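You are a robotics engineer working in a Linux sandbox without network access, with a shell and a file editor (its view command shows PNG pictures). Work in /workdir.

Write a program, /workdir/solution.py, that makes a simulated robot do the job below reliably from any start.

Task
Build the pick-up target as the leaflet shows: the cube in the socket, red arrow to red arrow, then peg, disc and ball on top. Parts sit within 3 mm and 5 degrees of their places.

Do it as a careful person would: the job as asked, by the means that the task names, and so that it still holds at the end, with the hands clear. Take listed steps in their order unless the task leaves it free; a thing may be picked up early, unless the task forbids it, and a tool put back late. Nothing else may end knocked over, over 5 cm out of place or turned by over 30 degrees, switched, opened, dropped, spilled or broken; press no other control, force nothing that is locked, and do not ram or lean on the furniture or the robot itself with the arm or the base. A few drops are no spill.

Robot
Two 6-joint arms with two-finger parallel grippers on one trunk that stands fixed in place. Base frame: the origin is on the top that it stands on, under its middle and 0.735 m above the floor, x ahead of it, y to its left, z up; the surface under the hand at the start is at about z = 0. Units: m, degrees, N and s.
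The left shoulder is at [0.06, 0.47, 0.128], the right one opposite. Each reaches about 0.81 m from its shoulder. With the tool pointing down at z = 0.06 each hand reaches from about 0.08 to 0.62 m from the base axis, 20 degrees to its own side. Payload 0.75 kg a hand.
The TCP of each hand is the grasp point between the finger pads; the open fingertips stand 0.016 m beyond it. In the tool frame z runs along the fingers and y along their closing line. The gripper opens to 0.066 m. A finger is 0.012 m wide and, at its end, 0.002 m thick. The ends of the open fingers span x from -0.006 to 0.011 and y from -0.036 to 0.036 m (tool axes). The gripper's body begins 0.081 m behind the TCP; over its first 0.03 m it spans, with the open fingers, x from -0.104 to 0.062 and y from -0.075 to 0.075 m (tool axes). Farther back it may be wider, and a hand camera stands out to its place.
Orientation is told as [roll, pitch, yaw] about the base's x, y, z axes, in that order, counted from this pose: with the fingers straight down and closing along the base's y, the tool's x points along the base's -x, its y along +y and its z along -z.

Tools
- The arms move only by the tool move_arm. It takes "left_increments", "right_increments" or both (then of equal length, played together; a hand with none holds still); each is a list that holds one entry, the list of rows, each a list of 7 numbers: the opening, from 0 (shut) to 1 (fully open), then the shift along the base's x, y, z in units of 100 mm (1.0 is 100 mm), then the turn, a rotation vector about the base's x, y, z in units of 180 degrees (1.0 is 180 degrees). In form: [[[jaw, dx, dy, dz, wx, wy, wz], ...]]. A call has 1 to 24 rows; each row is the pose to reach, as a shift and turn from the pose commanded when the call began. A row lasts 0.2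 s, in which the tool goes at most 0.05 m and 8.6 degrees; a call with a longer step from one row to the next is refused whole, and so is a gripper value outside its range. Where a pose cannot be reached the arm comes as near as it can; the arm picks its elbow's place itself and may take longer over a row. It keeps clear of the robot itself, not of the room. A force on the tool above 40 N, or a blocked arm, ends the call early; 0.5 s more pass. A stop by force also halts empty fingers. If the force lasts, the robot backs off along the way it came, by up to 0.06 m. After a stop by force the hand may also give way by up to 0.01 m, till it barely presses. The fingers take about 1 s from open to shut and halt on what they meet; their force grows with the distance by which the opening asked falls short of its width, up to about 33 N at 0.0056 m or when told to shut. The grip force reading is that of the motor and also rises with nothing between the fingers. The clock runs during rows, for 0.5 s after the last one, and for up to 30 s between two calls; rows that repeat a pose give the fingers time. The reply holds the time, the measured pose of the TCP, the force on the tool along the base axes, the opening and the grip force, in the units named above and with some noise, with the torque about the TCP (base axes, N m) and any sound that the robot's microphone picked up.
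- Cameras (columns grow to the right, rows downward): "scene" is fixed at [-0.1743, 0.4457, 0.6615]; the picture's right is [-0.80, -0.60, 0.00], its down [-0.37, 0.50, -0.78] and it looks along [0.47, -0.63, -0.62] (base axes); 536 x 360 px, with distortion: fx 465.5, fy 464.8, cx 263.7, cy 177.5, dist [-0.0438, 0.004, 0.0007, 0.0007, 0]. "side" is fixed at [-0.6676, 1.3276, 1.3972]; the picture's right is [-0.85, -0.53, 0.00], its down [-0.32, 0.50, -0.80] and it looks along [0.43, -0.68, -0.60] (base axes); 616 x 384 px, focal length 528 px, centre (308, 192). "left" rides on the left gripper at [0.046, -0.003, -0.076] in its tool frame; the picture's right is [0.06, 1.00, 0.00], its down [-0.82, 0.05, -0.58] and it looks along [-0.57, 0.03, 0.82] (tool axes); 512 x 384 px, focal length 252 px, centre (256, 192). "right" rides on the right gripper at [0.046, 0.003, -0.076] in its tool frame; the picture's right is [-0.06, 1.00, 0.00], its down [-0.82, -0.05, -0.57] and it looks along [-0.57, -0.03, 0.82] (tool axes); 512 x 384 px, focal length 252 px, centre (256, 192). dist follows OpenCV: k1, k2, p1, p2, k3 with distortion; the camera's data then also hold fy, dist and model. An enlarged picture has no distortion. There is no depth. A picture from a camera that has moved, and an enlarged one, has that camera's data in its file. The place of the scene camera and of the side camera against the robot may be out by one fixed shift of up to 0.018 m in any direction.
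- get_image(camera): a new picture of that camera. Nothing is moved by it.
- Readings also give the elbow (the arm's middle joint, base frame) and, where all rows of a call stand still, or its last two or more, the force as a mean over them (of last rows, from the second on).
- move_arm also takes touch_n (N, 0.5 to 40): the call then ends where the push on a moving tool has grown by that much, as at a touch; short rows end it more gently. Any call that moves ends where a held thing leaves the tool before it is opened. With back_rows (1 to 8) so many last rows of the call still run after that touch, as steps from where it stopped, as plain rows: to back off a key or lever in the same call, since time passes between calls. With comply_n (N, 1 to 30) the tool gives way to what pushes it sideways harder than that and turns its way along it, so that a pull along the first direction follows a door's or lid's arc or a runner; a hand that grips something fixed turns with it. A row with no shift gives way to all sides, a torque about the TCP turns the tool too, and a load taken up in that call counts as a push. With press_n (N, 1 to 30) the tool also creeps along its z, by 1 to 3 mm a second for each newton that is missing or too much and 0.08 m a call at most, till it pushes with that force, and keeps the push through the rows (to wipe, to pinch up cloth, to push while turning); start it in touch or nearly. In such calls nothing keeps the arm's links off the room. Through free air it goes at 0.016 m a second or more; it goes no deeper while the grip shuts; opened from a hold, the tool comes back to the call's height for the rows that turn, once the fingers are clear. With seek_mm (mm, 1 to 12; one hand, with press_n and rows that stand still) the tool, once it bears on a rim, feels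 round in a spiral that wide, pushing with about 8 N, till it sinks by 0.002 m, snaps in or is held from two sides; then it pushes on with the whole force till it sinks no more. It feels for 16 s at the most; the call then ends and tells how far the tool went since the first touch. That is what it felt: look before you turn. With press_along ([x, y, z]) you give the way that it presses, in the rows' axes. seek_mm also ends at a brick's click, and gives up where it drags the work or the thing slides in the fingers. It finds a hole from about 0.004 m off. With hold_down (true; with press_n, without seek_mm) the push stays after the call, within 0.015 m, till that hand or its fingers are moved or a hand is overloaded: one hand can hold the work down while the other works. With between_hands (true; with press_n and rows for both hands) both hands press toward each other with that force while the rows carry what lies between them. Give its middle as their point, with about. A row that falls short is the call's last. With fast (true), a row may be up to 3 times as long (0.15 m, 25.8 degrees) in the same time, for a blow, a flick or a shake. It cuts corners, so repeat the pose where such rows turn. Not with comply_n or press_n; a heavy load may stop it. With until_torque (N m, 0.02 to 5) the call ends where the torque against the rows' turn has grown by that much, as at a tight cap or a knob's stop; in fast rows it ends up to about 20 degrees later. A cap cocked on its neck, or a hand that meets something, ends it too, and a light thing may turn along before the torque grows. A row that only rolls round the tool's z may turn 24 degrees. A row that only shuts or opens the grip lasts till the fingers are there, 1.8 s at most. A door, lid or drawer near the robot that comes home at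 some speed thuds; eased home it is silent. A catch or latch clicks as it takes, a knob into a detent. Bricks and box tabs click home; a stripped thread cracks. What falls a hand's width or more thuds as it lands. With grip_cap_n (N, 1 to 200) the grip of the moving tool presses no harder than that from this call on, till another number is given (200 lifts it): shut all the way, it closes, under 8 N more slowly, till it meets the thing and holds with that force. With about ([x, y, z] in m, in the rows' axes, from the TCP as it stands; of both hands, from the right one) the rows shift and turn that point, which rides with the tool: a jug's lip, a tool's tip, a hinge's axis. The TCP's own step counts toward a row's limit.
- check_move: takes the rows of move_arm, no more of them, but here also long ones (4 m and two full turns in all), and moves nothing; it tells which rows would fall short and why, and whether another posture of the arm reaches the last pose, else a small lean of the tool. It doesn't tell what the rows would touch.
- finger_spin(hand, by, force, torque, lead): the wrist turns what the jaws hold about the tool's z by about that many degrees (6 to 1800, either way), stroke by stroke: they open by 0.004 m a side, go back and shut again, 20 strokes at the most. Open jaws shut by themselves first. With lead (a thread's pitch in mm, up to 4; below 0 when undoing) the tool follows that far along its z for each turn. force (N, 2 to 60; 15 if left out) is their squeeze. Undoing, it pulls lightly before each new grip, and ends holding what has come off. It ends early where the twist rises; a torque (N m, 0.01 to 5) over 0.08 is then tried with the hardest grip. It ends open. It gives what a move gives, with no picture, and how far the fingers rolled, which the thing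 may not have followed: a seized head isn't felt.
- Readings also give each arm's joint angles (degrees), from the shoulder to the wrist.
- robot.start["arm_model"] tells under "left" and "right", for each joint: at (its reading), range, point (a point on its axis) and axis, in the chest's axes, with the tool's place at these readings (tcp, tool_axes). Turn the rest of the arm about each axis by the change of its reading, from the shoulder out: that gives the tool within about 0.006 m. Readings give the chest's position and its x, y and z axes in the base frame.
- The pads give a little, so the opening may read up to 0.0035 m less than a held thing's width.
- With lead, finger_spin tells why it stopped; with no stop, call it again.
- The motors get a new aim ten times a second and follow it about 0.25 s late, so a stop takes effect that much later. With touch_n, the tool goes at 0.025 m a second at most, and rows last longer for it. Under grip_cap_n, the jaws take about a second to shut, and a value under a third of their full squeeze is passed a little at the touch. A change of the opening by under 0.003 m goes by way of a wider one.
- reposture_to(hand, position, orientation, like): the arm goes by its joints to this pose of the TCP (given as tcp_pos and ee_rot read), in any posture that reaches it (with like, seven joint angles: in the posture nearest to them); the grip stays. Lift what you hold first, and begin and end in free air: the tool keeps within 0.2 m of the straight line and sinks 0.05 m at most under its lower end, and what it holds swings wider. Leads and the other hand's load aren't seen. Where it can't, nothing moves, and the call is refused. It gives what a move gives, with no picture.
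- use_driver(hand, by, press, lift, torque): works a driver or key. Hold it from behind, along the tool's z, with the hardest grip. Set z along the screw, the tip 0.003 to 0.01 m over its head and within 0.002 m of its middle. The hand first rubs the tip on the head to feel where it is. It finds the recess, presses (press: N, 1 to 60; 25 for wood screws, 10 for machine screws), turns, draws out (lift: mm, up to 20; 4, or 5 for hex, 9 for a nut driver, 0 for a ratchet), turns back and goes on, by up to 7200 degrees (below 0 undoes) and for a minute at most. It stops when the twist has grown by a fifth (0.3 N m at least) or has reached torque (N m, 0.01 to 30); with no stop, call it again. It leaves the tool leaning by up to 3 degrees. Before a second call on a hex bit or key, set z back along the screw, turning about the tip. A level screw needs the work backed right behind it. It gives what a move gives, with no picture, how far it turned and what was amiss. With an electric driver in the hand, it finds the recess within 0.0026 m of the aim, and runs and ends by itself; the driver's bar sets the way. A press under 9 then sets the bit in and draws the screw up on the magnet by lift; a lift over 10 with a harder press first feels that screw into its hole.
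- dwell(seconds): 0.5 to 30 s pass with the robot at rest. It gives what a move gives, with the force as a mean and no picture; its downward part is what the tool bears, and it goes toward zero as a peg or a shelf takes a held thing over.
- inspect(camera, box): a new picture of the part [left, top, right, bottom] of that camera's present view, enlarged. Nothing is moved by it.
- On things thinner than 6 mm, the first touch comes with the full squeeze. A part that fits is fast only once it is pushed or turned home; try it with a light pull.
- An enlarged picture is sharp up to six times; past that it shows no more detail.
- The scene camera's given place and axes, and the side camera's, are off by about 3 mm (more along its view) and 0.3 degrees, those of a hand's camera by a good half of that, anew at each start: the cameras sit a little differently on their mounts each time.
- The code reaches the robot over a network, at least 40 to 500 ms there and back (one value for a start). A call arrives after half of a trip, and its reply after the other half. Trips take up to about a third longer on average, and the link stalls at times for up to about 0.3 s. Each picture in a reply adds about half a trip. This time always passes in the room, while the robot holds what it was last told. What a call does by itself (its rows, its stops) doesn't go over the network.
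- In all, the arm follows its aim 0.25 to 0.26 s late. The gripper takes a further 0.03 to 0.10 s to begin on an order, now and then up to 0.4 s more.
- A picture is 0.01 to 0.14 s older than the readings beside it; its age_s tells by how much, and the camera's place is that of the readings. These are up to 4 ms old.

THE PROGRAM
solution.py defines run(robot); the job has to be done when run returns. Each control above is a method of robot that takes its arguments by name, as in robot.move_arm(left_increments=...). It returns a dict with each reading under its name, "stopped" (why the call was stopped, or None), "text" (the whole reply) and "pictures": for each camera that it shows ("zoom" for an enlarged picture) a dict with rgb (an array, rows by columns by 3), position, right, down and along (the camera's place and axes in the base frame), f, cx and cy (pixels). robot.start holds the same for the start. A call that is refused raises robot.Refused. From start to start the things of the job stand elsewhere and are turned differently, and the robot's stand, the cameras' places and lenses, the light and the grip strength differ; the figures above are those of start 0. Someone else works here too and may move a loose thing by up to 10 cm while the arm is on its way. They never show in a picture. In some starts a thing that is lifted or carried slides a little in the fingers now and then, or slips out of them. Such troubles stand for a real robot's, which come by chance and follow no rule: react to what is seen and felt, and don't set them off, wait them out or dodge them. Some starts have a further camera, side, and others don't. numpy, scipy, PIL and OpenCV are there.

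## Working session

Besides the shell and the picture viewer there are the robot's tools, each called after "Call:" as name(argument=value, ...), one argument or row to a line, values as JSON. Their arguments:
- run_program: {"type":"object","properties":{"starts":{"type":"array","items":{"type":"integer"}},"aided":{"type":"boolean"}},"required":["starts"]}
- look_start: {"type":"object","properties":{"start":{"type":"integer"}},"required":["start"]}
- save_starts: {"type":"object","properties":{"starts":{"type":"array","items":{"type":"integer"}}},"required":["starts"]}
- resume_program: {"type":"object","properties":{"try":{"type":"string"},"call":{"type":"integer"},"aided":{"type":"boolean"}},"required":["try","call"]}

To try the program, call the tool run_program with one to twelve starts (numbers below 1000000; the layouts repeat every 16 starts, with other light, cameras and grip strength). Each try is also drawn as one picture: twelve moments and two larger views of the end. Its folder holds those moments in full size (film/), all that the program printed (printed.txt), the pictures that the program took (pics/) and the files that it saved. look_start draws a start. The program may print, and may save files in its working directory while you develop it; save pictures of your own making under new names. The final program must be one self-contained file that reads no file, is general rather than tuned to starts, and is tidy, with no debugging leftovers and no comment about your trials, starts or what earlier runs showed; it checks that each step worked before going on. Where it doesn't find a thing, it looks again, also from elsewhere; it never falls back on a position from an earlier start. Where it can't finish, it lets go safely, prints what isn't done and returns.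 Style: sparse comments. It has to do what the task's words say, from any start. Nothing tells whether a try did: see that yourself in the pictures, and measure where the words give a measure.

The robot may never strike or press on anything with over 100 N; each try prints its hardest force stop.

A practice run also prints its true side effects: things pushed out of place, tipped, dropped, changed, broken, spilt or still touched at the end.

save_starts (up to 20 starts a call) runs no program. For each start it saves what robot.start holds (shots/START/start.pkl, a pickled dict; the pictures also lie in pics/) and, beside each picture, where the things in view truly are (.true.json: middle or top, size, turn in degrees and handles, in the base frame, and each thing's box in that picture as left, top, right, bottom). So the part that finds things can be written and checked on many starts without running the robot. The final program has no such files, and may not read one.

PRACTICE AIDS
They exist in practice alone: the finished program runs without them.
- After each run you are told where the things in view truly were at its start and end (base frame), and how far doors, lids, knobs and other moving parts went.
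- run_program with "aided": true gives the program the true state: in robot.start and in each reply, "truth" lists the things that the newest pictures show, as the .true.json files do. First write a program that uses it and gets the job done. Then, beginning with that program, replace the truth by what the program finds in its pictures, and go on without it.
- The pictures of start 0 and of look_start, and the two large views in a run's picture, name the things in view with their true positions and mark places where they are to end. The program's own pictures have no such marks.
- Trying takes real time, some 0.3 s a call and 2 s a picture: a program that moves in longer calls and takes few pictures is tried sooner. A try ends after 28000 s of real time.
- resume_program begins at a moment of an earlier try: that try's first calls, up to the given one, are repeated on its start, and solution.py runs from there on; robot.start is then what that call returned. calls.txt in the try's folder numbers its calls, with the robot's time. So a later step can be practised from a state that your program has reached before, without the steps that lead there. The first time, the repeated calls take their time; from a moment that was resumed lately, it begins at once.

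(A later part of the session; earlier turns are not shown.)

```bash
cd /workdir; cat $(ls -d runs/* | tail -1)/printed.txt
```

```text
[3]   spot scene leaflet 0.71 seen 0.94 marks 0.00 [533.69   3.87   1.12] tilt 0.9 hd 2.2 | true [550.   7. 133.] tilt 0 yaw -89.0
[5]   spot scene plate 0.84 seen 0.96 marks 0.48 [295.49 -15.89   0.03] tilt 0.4 hd 0.1
[7]   spot scene ball 0.84 seen 1.00 marks 0.00 [ 314.74 -119.41   16.71] tilt 0.0 hd -4.0 | true [ 314. -103.   25.] tilt 0 yaw -17.0
[9]   spot scene peg 0.74 seen 1.00 marks 0.00 [ 298.35 -166.87   47.73] tilt 0.1 hd -9.6 | true [ 305. -162.   48.] tilt 0 yaw 90.0
[11]   spot scene cube 0.08 seen 1.00 marks 0.06 [189.08  37.73  23.38] tilt 0.7 hd 31.4 | true [181. 118.  25.] tilt 0 yaw -147.0
[16]   spot side cube 0.96 seen 1.00 marks 0.94 [181.63 115.57  14.41] tilt 0.5 hd -57.2 | true [181. 118.  25.] tilt 0 yaw -147.0
[18]   spot scene disc 0.35 seen 0.61 marks 0.00 [183.05  78.31  19.36] tilt 89.8 hd 36.0 | true [326. 129.  13.] tilt 0 yaw 110.0
[20]   spot side disc 0.96 seen 1.00 marks 0.92 [319.7  115.27  13.46] tilt 0.4 hd -14.2 | true [326. 129.  13.] tilt 0 yaw 110.0
[24]   track left plate 0.98 seen 0.93 [305.35  -2.77   4.88] tilt 3.2 hd 0.8
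[26]   track left plate 0.99 seen 0.84 [294.3  -12.51   7.27] tilt 1.5 hd 0.2
[28]   track left plate 0.92 seen 0.89 [283.42  -5.22   9.16] tilt 0.7 hd 0.1
[30]   track left plate 0.99 seen 0.90 [285.8   -1.84   8.29] tilt 0.4 hd -0.5
[32]   track left plate 0.99 seen 0.86 [284.52  -0.75   7.89] tilt 0.1 hd -0.5
[36]   track right plate 0.99 seen 0.97 [302.78  -7.25   8.17] tilt 1.5 hd -3.9
[38]   track right plate 0.99 seen 0.92 [292.49  -8.8    7.96] tilt 2.0 hd -1.6
[40]   track right plate 0.97 seen 0.88 [294.62   2.56   7.71] tilt 0.2 hd 0.2
[42]   track right plate 0.99 seen 0.83 [297.14   4.03   8.04] tilt 0.0 hd 0.5
[44]   track right plate 0.99 seen 0.86 [295.51  -2.97   8.47] tilt 0.1 hd 0.4
[46]   track scene plate 0.85 seen 0.96 [294.76 -14.96   0.94] tilt 0.4 hd 0.1
[47]   track side plate 0.91 seen 0.90 [292.82  -9.11   2.96] tilt 0.1 hd 0.2
[47]   calib [295.41  -2.28   8.  ] tilt 0.0 hd 0.4 [-1.46  0.37 -0.92  3.22  1.35 -1.27 -0.07  0.11  0.01  0.15 -0.67 -2.01] [-0.29 -1.46  1.69  1.23 -1.06 -4.36 -0.04 -0.1  -0.02  0.44  0.16  4.11] [ 0.65 12.67  7.06] [2.59 6.82 5.04]
[49]   spot scene cube 0.09 seen 1.00 marks 0.05 [218.    62.74  26.6 ] tilt 0.4 hd -147.9 | true [181. 118.  25.] tilt 0 yaw -147.0
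[52]   spot side cube 0.97 seen 1.00 marks 0.91 [184.41 122.67  19.17] tilt 0.5 hd -57.2 | true [181. 118.  25.] tilt 0 yaw -147.0
[52] cube plan 4.15 left
[54]   track left cube 0.90 seen 1.00 [179.85 113.33  26.18] tilt 0.4 hd -56.8 | true [181. 118.  25.] tilt 0 yaw -147.0
[56]   track left cube 0.88 seen 1.00 [179.91 113.97  25.94] tilt 0.3 hd -56.8 | true [181. 118.  25.] tilt 0 yaw -147.0
[58]   track left cube 0.78 seen 0.91 [180.24 114.09  26.26] tilt 0.6 hd -56.6 | true [181. 118.  25.] tilt 0 yaw -147.0
[61]   load cube 0.17 w 0.0492 in [ 0.19 -0.38  9.96] [ 0.3  -0.25] [178.34 114.16  69.64] tilt 0.2 hd -56.4 | true [179. 118.  68.] tilt 0 yaw -147.0
[63]   track left plate 0.98 seen 0.34 [295.64  -1.7    7.86] tilt 0.5 hd 0.6
[64]   load cube 0.18 w 0.0492 in [-0.87  1.11 10.64] [ 0.44 -0.58] [297.59   0.67  74.6 ] tilt 0.7 hd 0.8 | true [298.   2.  74.] tilt 1 yaw -90.0
[66]   track left plate 0.91 seen 0.37 [295.42  -1.86   7.76] tilt 0.6 hd 0.4
[66] Traceback (most recent call last):
  File "solution.py", line 1290, in run
    _run(rec)
    ~~~~^^^^^
  File "solution.py", line 1239, in run
    Job(robot).work()
    ~~~~~~~~~~~~~~~^^
  File "solution.py", line 1233, in work
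    self.add(name)
    ~~~~~~~~^^^^^^
  File "solution.py", line 1213, in add
    self.insert(transfer.arm)
    ~~~~~~~~~~~^^^^^^^^^^^^^^
  File "solution.py", line 1136, in insert
    self.measure_seat(arm, 0.003)
    ~~~~~~~~~~~~~~~~~^^^^^^^^^^^^
  File "solution.py", line 1121, in measure_seat
    self.measure_load(arm)
    ~~~~~~~~~~~~~~~~~^^^^^
  File "solution.py", line 1281, in new
    r = old(s, *a, **k); after(s, r, *a); return r
  File "solution.py", line 964, in measure_load
    raise Trouble(f"the {name} is not in the fingers")
<run_path>.Trouble: the cube is not in the fingers

[66] cpu 9 sim 73.4
```

```bash
cd /workdir && ls -la . src dev runs && wc -l src/*.py && cat mk.sh && cat src/a_geo.py
```

```text
.:
total 172
drwxr-xr-x  9 agent agent  4096 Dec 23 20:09 .
drwxr-xr-x 22 root  root   4096 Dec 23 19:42 ..
-rw-r--r--  1 agent agent 58564 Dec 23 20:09 core.py
drwxr-xr-x  2 agent agent  4096 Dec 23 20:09 dev
-rwxr-xr-x  1 agent agent   225 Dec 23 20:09 mk.sh
-rw-r--r--  1 agent agent   519 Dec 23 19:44 mont.py
drwxr-xr-x  2 agent agent  4096 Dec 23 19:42 pics
drwxr-xr-x  9 agent agent  4096 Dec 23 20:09 runs
drwxr-xr-x 18 agent agent  4096 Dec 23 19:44 shots
-rw-r--r--  1 agent agent 61666 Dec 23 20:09 solution.py
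drwxr-xr-x  2 agent agent  4096 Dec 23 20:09 src
drwxr-xr-x  3 agent agent  4096 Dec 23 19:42 start0
-rw-r--r--  1 agent agent   742 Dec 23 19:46 tile.py
drwxr-xr-x  2 agent agent  4096 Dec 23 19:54 v

dev:
total 136
drwxr-xr-x 2 agent agent  4096 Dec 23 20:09 .
drwxr-xr-x 9 agent agent  4096 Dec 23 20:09 ..
-rw-r--r-- 1 agent agent 74875 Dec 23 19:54 D8.pkl
-rw-r--r-- 1 agent agent  3634 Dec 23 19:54 c1.py
-rw-r--r-- 1 agent agent   939 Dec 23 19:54 c2.py
-rw-r--r-- 1 agent agent  1501 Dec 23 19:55 c3.py
-rw-r--r-- 1 agent agent  1084 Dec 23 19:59 c4.py
-rw-r--r-- 1 agent agent  2959 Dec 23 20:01 c5.py
-rw-r--r-- 1 agent agent  1899 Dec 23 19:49 e1.py
-rw-r--r-- 1 agent agent  1145 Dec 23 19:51 e2.py
-rw-r--r-- 1 agent agent  1072 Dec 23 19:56 e3.py
-rw-r--r-- 1 agent agent  3396 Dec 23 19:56 kin.py
-rw-r--r-- 1 agent agent  1460 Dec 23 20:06 t_find.py
-rw-r--r-- 1 agent agent  4850 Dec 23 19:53 vis0.py
-rw-r--r-- 1 agent agent  3102 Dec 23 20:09 wrap.py

runs:
total 36
drwxr-xr-x 9 agent agent 4096 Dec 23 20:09 .
drwxr-xr-x 9 agent agent 4096 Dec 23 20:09 ..
drwxr-xr-x 3 agent agent 4096 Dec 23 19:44 002_start1
drwxr-xr-x 4 agent agent 4096 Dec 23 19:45 003_start13
drwxr-xr-x 4 agent agent 4096 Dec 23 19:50 004_start8
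drwxr-xr-x 4 agent agent 4096 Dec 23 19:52 005_start8
drwxr-xr-x 4 agent agent 4096 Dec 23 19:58 006_start4
drwxr-xr-x 4 agent agent 4096 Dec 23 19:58 006_start8
drwxr-xr-x 4 agent agent 4096 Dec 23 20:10 007_start9

src:
total 72
drwxr-xr-x 2 agent agent  4096 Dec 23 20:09 .
drwxr-xr-x 9 agent agent  4096 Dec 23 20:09 ..
-rw-r--r-- 1 agent agent  7766 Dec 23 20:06 a_geo.py
-rw-r--r-- 1 agent agent 15705 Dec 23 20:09 b_vis.py
-rw-r--r-- 1 agent agent  8935 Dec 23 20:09 c_arm.py
-rw-r--r-- 1 agent agent  6820 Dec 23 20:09 d_plan.py
-rw-r--r-- 1 agent agent 19338 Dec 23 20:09 e_job.py
  205 src/a_geo.py
  308 src/b_vis.py
  178 src/c_arm.py
  152 src/d_plan.py
  396 src/e_job.py
 1239 total
#!/bin/bash
cd /workdir; cat src/[a-e]_*.py > core.py
if [ "$1" = final ]; then cp core.py solution.py; else cat core.py dev/wrap.py $1 > solution.py; fi
python3 -c "import ast;ast.parse(open('/workdir/solution.py').read())"
"""Builds the pick-up target: the cube in the socket, then peg, disc and ball on top.

Known shapes are fitted to the pictures to find the things. The arms are calibrated on the
socket plate, and each part is aligned by the camera of the hand that holds it.
Lengths are in metres, angles in degrees, poses are 4x4 matrices in the base frame.
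"""
import itertools
from collections import namedtuple

import cv2
import numpy as np
from scipy.optimize import least_squares
from scipy.spatial.transform import Rotation


class Trouble(Exception):
    """A step did not work; the scene has to be looked at anew."""


# ---------------------------------------------------------------- geometry

def pose(rotation=None, position=(0, 0, 0)):
    T = np.eye(4)
    if rotation is not None:
        T[:3, :3] = rotation
    T[:3, 3] = position
    return T


def shift(x=0.0, y=0.0, z=0.0):
    return pose(None, (x, y, z))


def turn(axis, degrees):
    """Turn about the axis 0, 1 or 2; an array of angles gives an array of poses."""
    a = np.radians(degrees)
    i, j = (axis + 1) % 3, (axis + 2) % 3
    T = np.tile(np.eye(4), np.shape(a) + (1, 1))
    T[..., i, i] = T[..., j, j] = np.cos(a)
    T[..., j, i] = np.sin(a)
    T[..., i, j] = -np.sin(a)
    return T


def inverse(T):
    return np.linalg.inv(T)


def apply(T, points):
    return points @ np.swapaxes(T[..., :3, :3], -1, -2) + T[..., None, :3, 3]


def nudged(T, step):
    """T turned about its own origin by step[:3] (radians) and moved by step[3:]."""
    return pose(Rotation.from_rotvec(step[:3]).as_matrix() @ T[:3, :3], T[:3, 3] + step[3:])


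def offset(T, start):
    """The step that takes start to T."""
    return np.r_[Rotation.from_matrix(T[:3, :3] @ start[:3, :3].T).as_rotvec(), T[:3, 3] - start[:3, 3]]


def angle(a, b):
    return np.degrees(np.arctan2(np.linalg.norm(np.cross(a, b)), np.dot(a, b)))


def unit(v):
    return v / (np.linalg.norm(v, axis=-1, keepdims=True) + 1e-12)


def aimed(T, old, new):
    """T turned the shortest way so that the direction old becomes new."""
    return nudged(T, np.r_[unit(np.cross(old, new)) * np.radians(angle(old, new)), 0, 0, 0])


def heading(T):
    return np.degrees(np.arctan2(T[1, 0], T[0, 0]))


def grid(*axes):
    return np.array(list(itertools.product(*axes)), float)


def ring(radius, z, count=48):
    a = np.arange(count) * 2 * np.pi / count
    return np.c_[radius * np.cos(a), radius * np.sin(a), np.full(count, z)]


def globe(radius, count):
    z = np.linspace(-1, 1, count)
    a = np.arange(count) * np.pi * (3 - np.sqrt(5))
    return radius * np.c_[np.sqrt(1 - z * z) * np.cos(a), np.sqrt(1 - z * z) * np.sin(a), z]


UP = np.array([0.0, 0.0, 1.0])
DOWN = turn(1, 180)


class Solid:
    """A box of these half sizes, or a cylinder (radius, half height), grown by pad."""

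    def __init__(self, place, half, pad=0.0):
        self.place, self.half, self.pad = place, np.array(half, float), pad
        self.back = inverse(place).astype(np.float32)

    def moved(self, T):
        return Solid(T @ self.place, self.half, self.pad)

    def distance(self, points):
        p = np.abs(points.astype(np.float32) @ self.back[:3, :3].T + self.back[:3, 3])
        sides = [p[..., i] for i in range(3)] if len(self.half) == 3 else [np.hypot(p[..., 0], p[..., 1]), p[..., 2]]
        d = [side - np.float32(half) for side, half in zip(sides, self.half)]
        outside = np.sqrt(sum(np.maximum(e, 0) ** 2 for e in d))
        return outside + np.minimum(np.maximum.reduce(d), 0) - self.pad


# ---------------------------------------------------------------- the things

# A contour is the outline of a convex set of points, stronger in its hue inside than outside.
# A mark lies on the face that looks along facing; a crease counts only inside the first contour.
Contour = namedtuple("Contour", "points hue solid facing crease", defaults=(0, None, False))
Shape = namedtuple("Shape", "solids contours")
# grip: height of the TCP over the part's middle; seat: height of that middle over the thing below;
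# entry: how far the part goes into or onto it; play: the sideways error that its lead-in takes up.
Part = namedtuple("Part", "width half_height grip base seat entry play")

PLATE_TOP = 0.008
PARTS = {
    "cube": Part(0.050, 0.025, 0.011, "plate", 0.025, 0.0145, 0.0010),
    "peg": Part(0.016, 0.040, 0.024, "cube", 0.035, 0.0300, 0.0007),
    "disc": Part(0.039, 0.013, 0.007, "peg", 0.041, 0.0120, 0.0007),
    "ball": Part(0.050, 0.025, 0.003, "disc", 0.0344, 0.0037, 0.0012),
}


def make_shapes():
    def arrow(tip, back, half_width, z):
        return np.array([[tip, 0, z], [back, half_width, z], [back, -half_width, z]])

    quarters = turn(2, [0, 90, 180, 270])
    wall = np.r_[grid((0.02575, 0.03375), (-0.0217, 0.0217), (0, 0.0117)),
                 grid((0.02715, 0.03235), (-0.0203, 0.0203), (0.0143,))]
    plate = Shape(
        [Solid(shift(-0.005, 0, -0.004), (0.065, 0.07, 0.004))]
        + [Solid(T @ shift(0.02975, 0, 0.007), (0.004, 0.0217, 0.007)) for T in quarters],
        [Contour(apply(T, wall), "dark", k + 1) for k, T in enumerate(quarters)]
        + [Contour(arrow(-0.0375, -0.05355, 0.0102, 0), "red", 0, UP),
           Contour(grid((-0.07, 0.06), (-0.07, 0.07), (0,)), "either")])
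    side = (-0.025, 0.025)
    cube = Shape(
        [Solid(shift(), (0.025, 0.025, 0.025))],
        [Contour(grid(side, side, side), "wood"), Contour(ring(0.0085, 0.025), "dark", 0, UP),
         Contour(arrow(-0.0238, -0.0114, 0.009, 0.025), "red", 0, UP),
         Contour(grid(side, side, (0.025,)), "bright", 0, UP, True)])
    peg = Shape(
        [Solid(shift(), (0.008, 0.04))],
        [Contour(np.concatenate([ring(0.008, s * 0.0376) for s in (-1, 1)]
                                + [ring(0.0069, s * 0.04) for s in (-1, 1)]), "blue")])
    disc = Shape(
        [Solid(shift(), (0.0195, 0.013))],
        [Contour(np.concatenate([ring(0.0195, s * 0.0124) for s in (-1, 1)]
                                + [ring(0.0189, s * 0.013) for s in (-1, 1)]), "wood"),
         Contour(ring(0.013, 0.013), "pale", 0, UP), Contour(ring(0.0085, -0.013), "dark", 0, -UP),
         Contour(ring(0.0192, 0.0127), "bright", 0, UP, True)])
    ball = Shape([Solid(shift(), (0, 0, 0), 0.025)], [Contour(globe(0.0248, 900), "red")])
    holder = Shape(
        [Solid(shift(0, -0.042, 0.004), (0.025, 0.0735, 0.004)), Solid(shift(0, 0, 0.016), (0.0135, 0.008)),
         Solid(shift(0, -0.08, 0.012), (0.018, 0.004))],
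        [Contour(grid((-0.025, 0.025), (-0.1155, 0.0315), (0, 0.008)), "dark")])
    face = shift(-0.0965) @ turn(1, 29.2)
    leaflet = Shape(
        [Solid(face @ shift(0.012, 0, 0.152), (0.012, 0.21, 0.152)), Solid(shift(), (0.0965, 0.21, 0.003))],
        [Contour(apply(face, grid((0,), (-0.21, 0.21), (0.002, 0.303))), "bright")])
    return dict(plate=plate, cube=cube, peg=peg, disc=disc, ball=ball, holder=holder, leaflet=leaflet)


SHAPES = make_shapes()
CUBE_TURNS = np.array([pose(R) for R in Rotation.create_group("O").as_matrix()])


def solids_of(name, T):
    return [solid.moved(T) for solid in SHAPES[name].solids]


def lowest(name, T):
    return apply(T, SHAPES[name].contours[0].points)[:, 2].min()


def set_down(name, T, level=0.0):
    return shift(z=level - lowest(name, T)) @ T


def levelled(name, T, within):
    """The nearest attitude in which the thing rests on a level surface, if T is that near to it."""
    if name == "ball":
        return pose(None, T[:3, 3])
    if name == "cube":
        up = max(np.r_[T[:3, :3].T, -T[:3, :3].T], key=lambda v: v[2])
    elif abs(T[2, 2]) > 0.7:
        up = T[:3, 2] * np.sign(T[2, 2])
    else:
        up = unit(UP - T[2, 2] * T[:3, 2])
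    return aimed(T, up, UP) if angle(up, UP) < within else T
```

```bash
cd /workdir && cat src/b_vis.py
```

```text
# ---------------------------------------------------------------- vision

Fit = namedtuple("Fit", "T score seen marks information")
NO_FIT = Fit(None, 0.0, 0.0, 0.0, None)
EDGE_CONTRAST = {"dark": 0.2, "bright": 0.06, "either": 0.08, "red": 0.15, "wood": 0.07, "blue": 0.1, "pale": 0.06}


def hue_of(rgb, hue):
    """How much of a hue there is, as a log ratio, so that steps in it do not depend on the light."""
    r, g, b = (np.log(rgb[..., i] + 14) for i in range(3))
    if hue in ("dark", "bright", "either"):
        return (r + g + b) / (-3 if hue == "dark" else 3)
    if hue == "pale":
        return b - 1.6 * r + 0.2 * g
    return {"red": r - g, "wood": r - b, "blue": b - r}[hue]


def sample(image, pixels):
    flat = pixels.reshape(-1, 2).astype(np.float32)
    count = len(flat)
    flat = np.resize(flat, (count // 1024 + 1, 1024, 2))
    values = cv2.remap(image, flat, None, cv2.INTER_LINEAR, borderMode=cv2.BORDER_REPLICATE)
    return values.reshape((-1,) + image.shape[2:])[:count].reshape(pixels.shape[:-1] + image.shape[2:])


def camera_pose(picture):
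    axes = np.c_[picture["right"], picture["down"], picture["along"]]
    return pose(Rotation.from_matrix(axes).as_matrix(), picture["position"])


def depth_inside(polygon, pixels):
    edges = np.roll(polygon, -1, 0) - polygon
    normals = unit(np.c_[edges[:, 1], -edges[:, 0]])
    return -(pixels @ normals.T - (polygon * normals).sum(1)).max(1)


class View:
    """A picture without distortion, with the corrected pose of its camera."""

    def __init__(self, picture, correction):
        self.f = picture["f"]
        self.centre = np.array([picture["cx"], picture["cy"]]) - 0.5
        rgb = np.ascontiguousarray(picture["rgb"])
        if picture.get("dist") is not None:
            ideal = np.array([[self.f, 0, self.centre[0]], [0, self.f, self.centre[1]], [0, 0, 1]])
            lens = ideal.copy()
            lens[1, 1] = picture.get("fy", self.f)
            rgb = cv2.undistort(rgb, lens, np.array(picture["dist"], float), None, ideal)
        self.rgb = rgb.astype(np.float32)
        self.size = np.array(rgb.shape[1::-1])
        self.T = correction @ camera_pose(picture)
        self.eye, self.back = self.T[:3, 3], inverse(self.T)
        self.covered = np.zeros(rgb.shape[:2], np.float32)
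        self.smooth = {}

    def project(self, points):
        c = points @ self.back[:3, :3].T + self.back[:3, 3]
        return c[..., :2] / np.maximum(c[..., 2:], 0.004) * self.f + self.centre

    def scale(self, point):
        """Pixels to the metre at that point."""
        return self.f / max((point - self.eye) @ self.T[:3, 2], 0.02)

    def hull(self, points):
        pixels = self.project(points)
        order = cv2.convexHull(pixels.astype(np.float32), returnPoints=False)[:, 0]
        return order, pixels[order]

    def cover(self, points, margin):
        polygon = np.round(self.hull(points)[1]).astype(np.int32)
        cv2.fillConvexPoly(self.covered, polygon, 1.0)
        cv2.polylines(self.covered, [polygon], True, 1.0, 2 * int(margin) + 1)

    def shows(self, pixels):
        inside = ((pixels > 3) & (pixels < self.size - 4)).all(-1)
        return inside & (sample(self.covered, pixels) < 0.1)

    def blurred(self, hue, sigma):
        if (hue, sigma) not in self.smooth:
            self.smooth[hue, sigma] = hue_of(cv2.GaussianBlur(self.rgb, (0, 0), sigma), hue)
        return self.smooth[hue, sigma]

    def hidden(self, points, solids, margin):
        """Which points have one of the solids in front of them."""
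        steps = np.r_[np.arange(0.003, 0.06, 0.003), np.arange(0.06, 0.3, 0.006)]
        rays = self.eye - points
        line = points[:, None] + unit(rays)[:, None] * np.minimum(steps, np.linalg.norm(rays, axis=1)[:, None])[..., None]
        blocked = np.zeros(len(points), bool)
        spread = np.linalg.norm(points - points.mean(0), axis=1).max()
        for solid in solids:
            if solid.distance(line.mean(0)).min() < spread + 0.01:
                blocked |= (solid.distance(line) < np.minimum(margin, steps / 4)).any(1)
        return blocked

    def likeness(self, name):
        """How much each pixel has the colour of a part, from 0 to 1."""
        logs = np.log(cv2.GaussianBlur(self.rgb, (0, 0), 0.8) + 14)
        rg, gb = logs[..., 0] - logs[..., 1], logs[..., 1] - logs[..., 2]
        grey = (np.abs(rg) < 0.2) & (np.abs(gb) < 0.2) & (logs[..., 1] > 4.3)
        if grey.any():
            rg, gb = rg - np.median(rg[grey]), gb - np.median(gb[grey])
        if name == "ball":
            return np.clip((rg - 0.35) / 0.3, 0, 1) * (gb < 0.35)
        if name == "peg":
            return np.clip((-rg - gb - 0.25) / 0.25, 0, 1) * (rg < -0.1) * (gb < -0.1)
        return np.clip((rg + gb - 0.14) / 0.12, 0, 1) * (rg > 0.03) * (rg < 0.55) * (gb > 0.07) * (gb < 0.65)


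def outline(view, name, T, others=None, spacing=4.0):
    """Points along the contours of a thing: contour numbers, points, outward normals, visibility."""
    shape = SHAPES[name]
    margin = min(3 / view.scale(T[:3, 3]), 0.003)
    own = solids_of(name, T)
    body = view.hull(apply(T, shape.contours[0].points))[1]
    found = []
    for number, contour in enumerate(shape.contours):
        world = apply(T, contour.points)
        if contour.facing is not None and unit(view.eye - world.mean(0)) @ T[:3, :3] @ contour.facing < 0.15:
            continue
        order, corners = view.hull(world)
        edges = np.roll(corners, -1, 0) - corners
        lengths = np.linalg.norm(edges, axis=1) + 1e-9
        ends = np.cumsum(lengths)
        count = int(np.clip(ends[-1] / spacing, 10, 260))
        along = (np.arange(count) + 0.5) * ends[-1] / count
        k = np.searchsorted(ends, along)
        rest = ((ends[k] - along) / lengths[k])[:, None]
        points = world[order[k]] * rest + world[np.roll(order, -1)[k]] * (1 - rest)
        normals = np.c_[edges[k, 1], -edges[k, 0]] / lengths[k, None]
        pixels = view.project(points)
        visible = view.shows(pixels)
        if others is not None:
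            visible &= ~view.hidden(points, others + own[:contour.solid] + own[contour.solid + 1:], margin)
        keep = depth_inside(body, pixels) > 4 if contour.crease else np.ones(count, bool)
        found.append((np.full(count, number)[keep], points[keep], normals[keep], visible[keep]))
    return [np.concatenate(column) for column in zip(*found)]


def find_edges(view, pixels, normals, hue, reach):
    """Distance along each normal to the best edge of that hue, and whether it is clear enough."""
    steps = np.arange(-reach - 3, reach + 3.01, 0.5)
    line = pixels[:, None] + steps[:, None] * normals[:, None]
    across = np.c_[-normals[:, 1], normals[:, 0]][:, None]
    colours = sum(sample(view.rgb, line + k * across) for k in (-1, 0, 1)) / 3
    level = hue_of(colours, hue)
    drop = (level[:, :-6] - level[:, 6:])[:, 3:-3]
    if hue == "either":
        drop = np.abs(drop)
    steps = steps[6:-6]
    best = (np.minimum(drop, 2 * EDGE_CONTRAST[hue] + 0.3 * drop) * (1 - 0.4 * (steps / reach) ** 2)).argmax(1)
    rows = np.arange(len(pixels))
    window = colours[rows[:, None], best[:, None] + np.arange(13)]
    contrast = window[:, :2].mean(1) - window[:, -2:].mean(1)
    slope = np.maximum(-(np.diff(window, axis=1) * contrast[:, None]).sum(2), 0) ** 2 + 1e-6
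    fine = slope @ (np.arange(12) - 5.5) / 2 / slope.sum(1)
    return steps[best] + fine, drop[rows, best] > EDGE_CONTRAST[hue]


def slide(view, name, T, span, others=None, level=False):
    """Moves a guess by up to span across the picture to where its contours have the most contrast."""
    scale = view.scale(T[:3, 3])
    step = int(np.clip(round(span * scale / 14), 1, 4))
    numbers, points, normals, visible = outline(view, name, T, others, 7.0)
    count = int(span * scale / step)
    moves = step * grid(*[range(-count, count + 1)] * 2)
    total = np.zeros(len(moves))
    for number, contour in enumerate(SHAPES[name].contours):
        use = (numbers == number) & (visible | (others is None))
        if use.any() and contour.hue != "either" and not contour.crease:
            image = view.blurred(contour.hue, 0.5 + 0.5 * step)
            pixels, reach = view.project(points[use]) + moves[:, None], normals[use] * (1 + step)
            drop = (sample(image, pixels - reach) - sample(image, pixels + reach)) / EDGE_CONTRAST[contour.hue]
            total += (np.clip(drop, -1, 3) * view.shows(pixels)).sum(1)
    total *= 1 - 0.15 * (moves ** 2).sum(1) / (span * scale) ** 2
    move = view.T[:3, :2] @ moves[total.argmax()] / scale
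    ray = T[:3, 3] + move - view.eye
    if level and unit(ray)[2] < -0.2:
        move -= ray * move[2] / ray[2]
    return shift(*move) @ T, total.max() / len(points)


def stiffness(turns, shifts, axes=np.eye(3)):
    """Inverse covariance of a pose that is known to so many degrees and metres along these axes."""
    frame = np.kron(np.eye(2), axes)
    return frame @ np.diag(np.r_[np.radians(turns), shifts] ** -2.0) @ frame.T


def fit(view, name, T, prior, others, reaches=(9, 6, 4, 2, 2)):
    """Pulls a guess onto the edges in the picture. The score is the share of its contours found."""
    start, contours = T, SHAPES[name].contours
    for reach in reaches:
        numbers, points, normals, visible = outline(view, name, T, others)
        if visible.sum() < 12:
            return NO_FIT
        numbers, points, normals = numbers[visible], points[visible], normals[visible]
        pixels = view.project(points)
        distance, clear = np.zeros(len(points)), np.zeros(len(points), bool)
        for number in set(numbers):
            k = numbers == number
            distance[k], clear[k] = find_edges(view, pixels[k], normals[k], contours[number].hue, reach)
        edges = pixels + distance[:, None] * normals
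        local = apply(inverse(T), points)
        for _ in range(4):
            points = apply(T, local)
            c = apply(view.back, points)
            miss = ((view.project(points) - edges) * normals).sum(1)
            pull = (view.f / c[:, 2:] * np.c_[normals, -(normals * c[:, :2]).sum(1) / c[:, 2]]) @ view.T[:3, :3].T
            jacobian = np.c_[np.cross(points - T[:3, 3], pull), pull]
            weight = clear / (1 + (miss / (0.35 * reach)) ** 2) ** 2 / (0.4 + 0.2 * reach) ** 2
            information = jacobian.T @ (jacobian * weight[:, None])
            T = nudged(T, -np.linalg.solve(information + prior, jacobian.T @ (weight * miss) + prior @ offset(T, start)))
    good = clear & (np.abs(miss) < 1.0)
    sure = np.array([c.hue != "either" and not c.crease for c in contours])[numbers]
    mark = np.array([c.facing is not None and not c.crease for c in contours])[numbers]
    score = good[sure].sum() / (sure.sum() + 3)
    return Fit(T, score, visible.mean(), good[mark].sum() / (mark.sum() + 3), information)


def sweep(view, image, inside, outside, places, yaws, count, apart):
    """The best places on the bench for a pattern that is high in the image inside and low outside."""
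    best, turned = np.full(len(places), -np.inf), np.zeros(len(places))
    for yaw in yaws:
        score = 0
        for sign, probes in ((1, inside), (-1, outside)):
            pixels = view.project(places[:, None].astype(np.float32) + apply(turn(2, yaw), probes).astype(np.float32))
            shown = view.shows(pixels)
            score = score + sign * (sample(image, pixels) * shown).sum(1) / np.maximum(shown.sum(1), 1)
            score[shown.mean(1) < 0.5] = -np.inf
        turned[score > best] = yaw
        best = np.maximum(best, score)
    found = []
    while len(found) < count and best.max() > 0.12:
        k = best.argmax()
        found.append(shift(*places[k]) @ turn(2, turned[k]))
        best[np.linalg.norm(places - places[k], axis=1) < apart] = -np.inf
    return found


def bench(x0, x1, y, step, z=0.0):
    return np.stack(np.meshgrid(np.arange(x0, x1, step), np.arange(-y, y, step), [z]), -1).reshape(-1, 3)


def candidates(view, name, known):
    """Places in a whole picture that may hold the thing, the likeliest first."""
    light = view.blurred("bright", 0.8)
    if name == "plate":
        quarters = turn(2, [0, 90, 180, 270])
        walls = apply(quarters, grid((0.03,), (-0.016, 0, 0.016), (0.008,))).reshape(-1, 3)
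        floor = apply(quarters, np.array([[0.005, 0, 0], [0.055, 0.02, 0], [0.055, -0.02, 0], [0.045, 0.045, 0]]))
        return sweep(view, -light, walls, floor.reshape(-1, 3), bench(0.1, 0.55, 0.35, 0.005, PLATE_TOP),
                     range(-45, 45, 15), 4, 0.04)
    if name == "leaflet":
        def border(inset):
            w, low, high = 0.21 - inset, inset, 0.303 - inset
            points = np.r_[grid((0,), np.linspace(-w, w, 7), (low, high)), grid((0,), (-w, w), (0.06, 0.15, 0.24))]
            return apply(shift(-0.0965) @ turn(1, 29.2), points)
        paper = cv2.morphologyEx(light, cv2.MORPH_CLOSE, np.ones((5, 5)))
        return sweep(view, np.maximum(paper, np.median(light) - 0.1), border(0.009), border(-0.012),
                     bench(0.3, 0.72, 0.45, 0.01), range(-30, 31, 5), 4, 0.04)
    likeness = view.likeness(name).astype(np.float32)
    for other, T in known.items():
        if other in PARTS and other != name and {name, other} == {"cube", "disc"}:
            cv2.fillConvexPoly(likeness, view.hull(apply(T, SHAPES[other].contours[0].points))[1].astype(np.int32), 0)
    part = PARTS[name]
    radius, z = part.width / 2, part.half_height + (PLATE_TOP if name == "peg" else 0)
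    inside = np.r_[ring(0.6 * radius, 0.5 * part.half_height, 6), ring(0.6 * radius, -0.3 * part.half_height, 6)]
    places = bench(-0.05, 0.72, 0.62, 0.005, z)
    pixels = view.project(places)
    places = places[view.shows(pixels) & (sample(cv2.blur(likeness, (9, 9)), pixels) > 0.1)]
    if len(places) and "leaflet" in known:
        places = places[~view.hidden(places, solids_of("leaflet", known["leaflet"]), 0.004)]
    if not len(places):
        return []
    return sweep(view, likeness, inside, ring(1.7 * radius + 0.008, 0, 10), places, (0,), 4, 0.035)


def attitudes(name, T):
    """The ways in which a thing that was spotted at T may stand or lie there."""
    if name == "plate":
        return [T @ turn(2, yaw) for yaw in (0, 90, 180, 270)]
    if name in ("leaflet", "ball"):
        return [T]
    if name == "holder":
        return [T @ turn(2, yaw) for yaw in range(0, 360, 15)]
    if name == "cube":
        return [T @ turn(2, yaw) for yaw in range(0, 90, 10)]
    lying = [set_down(name, T @ turn(2, yaw) @ turn(1, 90)) for yaw in range(0, 180 if name == "peg" else 360, 15)]
    return [T] + ([T @ DOWN] if name == "disc" else []) + lying


def identify(view, name, spot, others, slack):
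    """Fits a thing near a spot without knowing how it is turned."""
    prior = stiffness((slack, slack, 30), (0.03, 0.03, 0.002 + 0.003 * slack))
    ray = spot[:3, 3] - view.eye
    guesses = []
    for T in attitudes(name, spot):
        T = pose(T[:3, :3], view.eye + ray * (T[2, 3] - view.eye[2]) / ray[2])
        guesses.append(slide(view, name, T, 0.03 if name == "peg" else 0.018, None, True))
    guesses = guesses[:1] + sorted(guesses[1:], key=lambda guess: -guess[1])[:4]
    fits = [fit(view, name, T, prior, others) for T, _ in guesses]
    best = max(fits, key=lambda f: f.score + 0.2 * f.marks + 0.08 * (f is fits[0] and name != "cube"))
    if name == "cube" and best.T is not None:
        fits = [fit(view, name, best.T @ T, prior, others, (3,)) for T in CUBE_TURNS]
        best = max(fits, key=lambda f: f.score + 0.5 * f.marks)
        best = fit(view, name, best.T, prior, others, (4, 2, 2))
    return best
```

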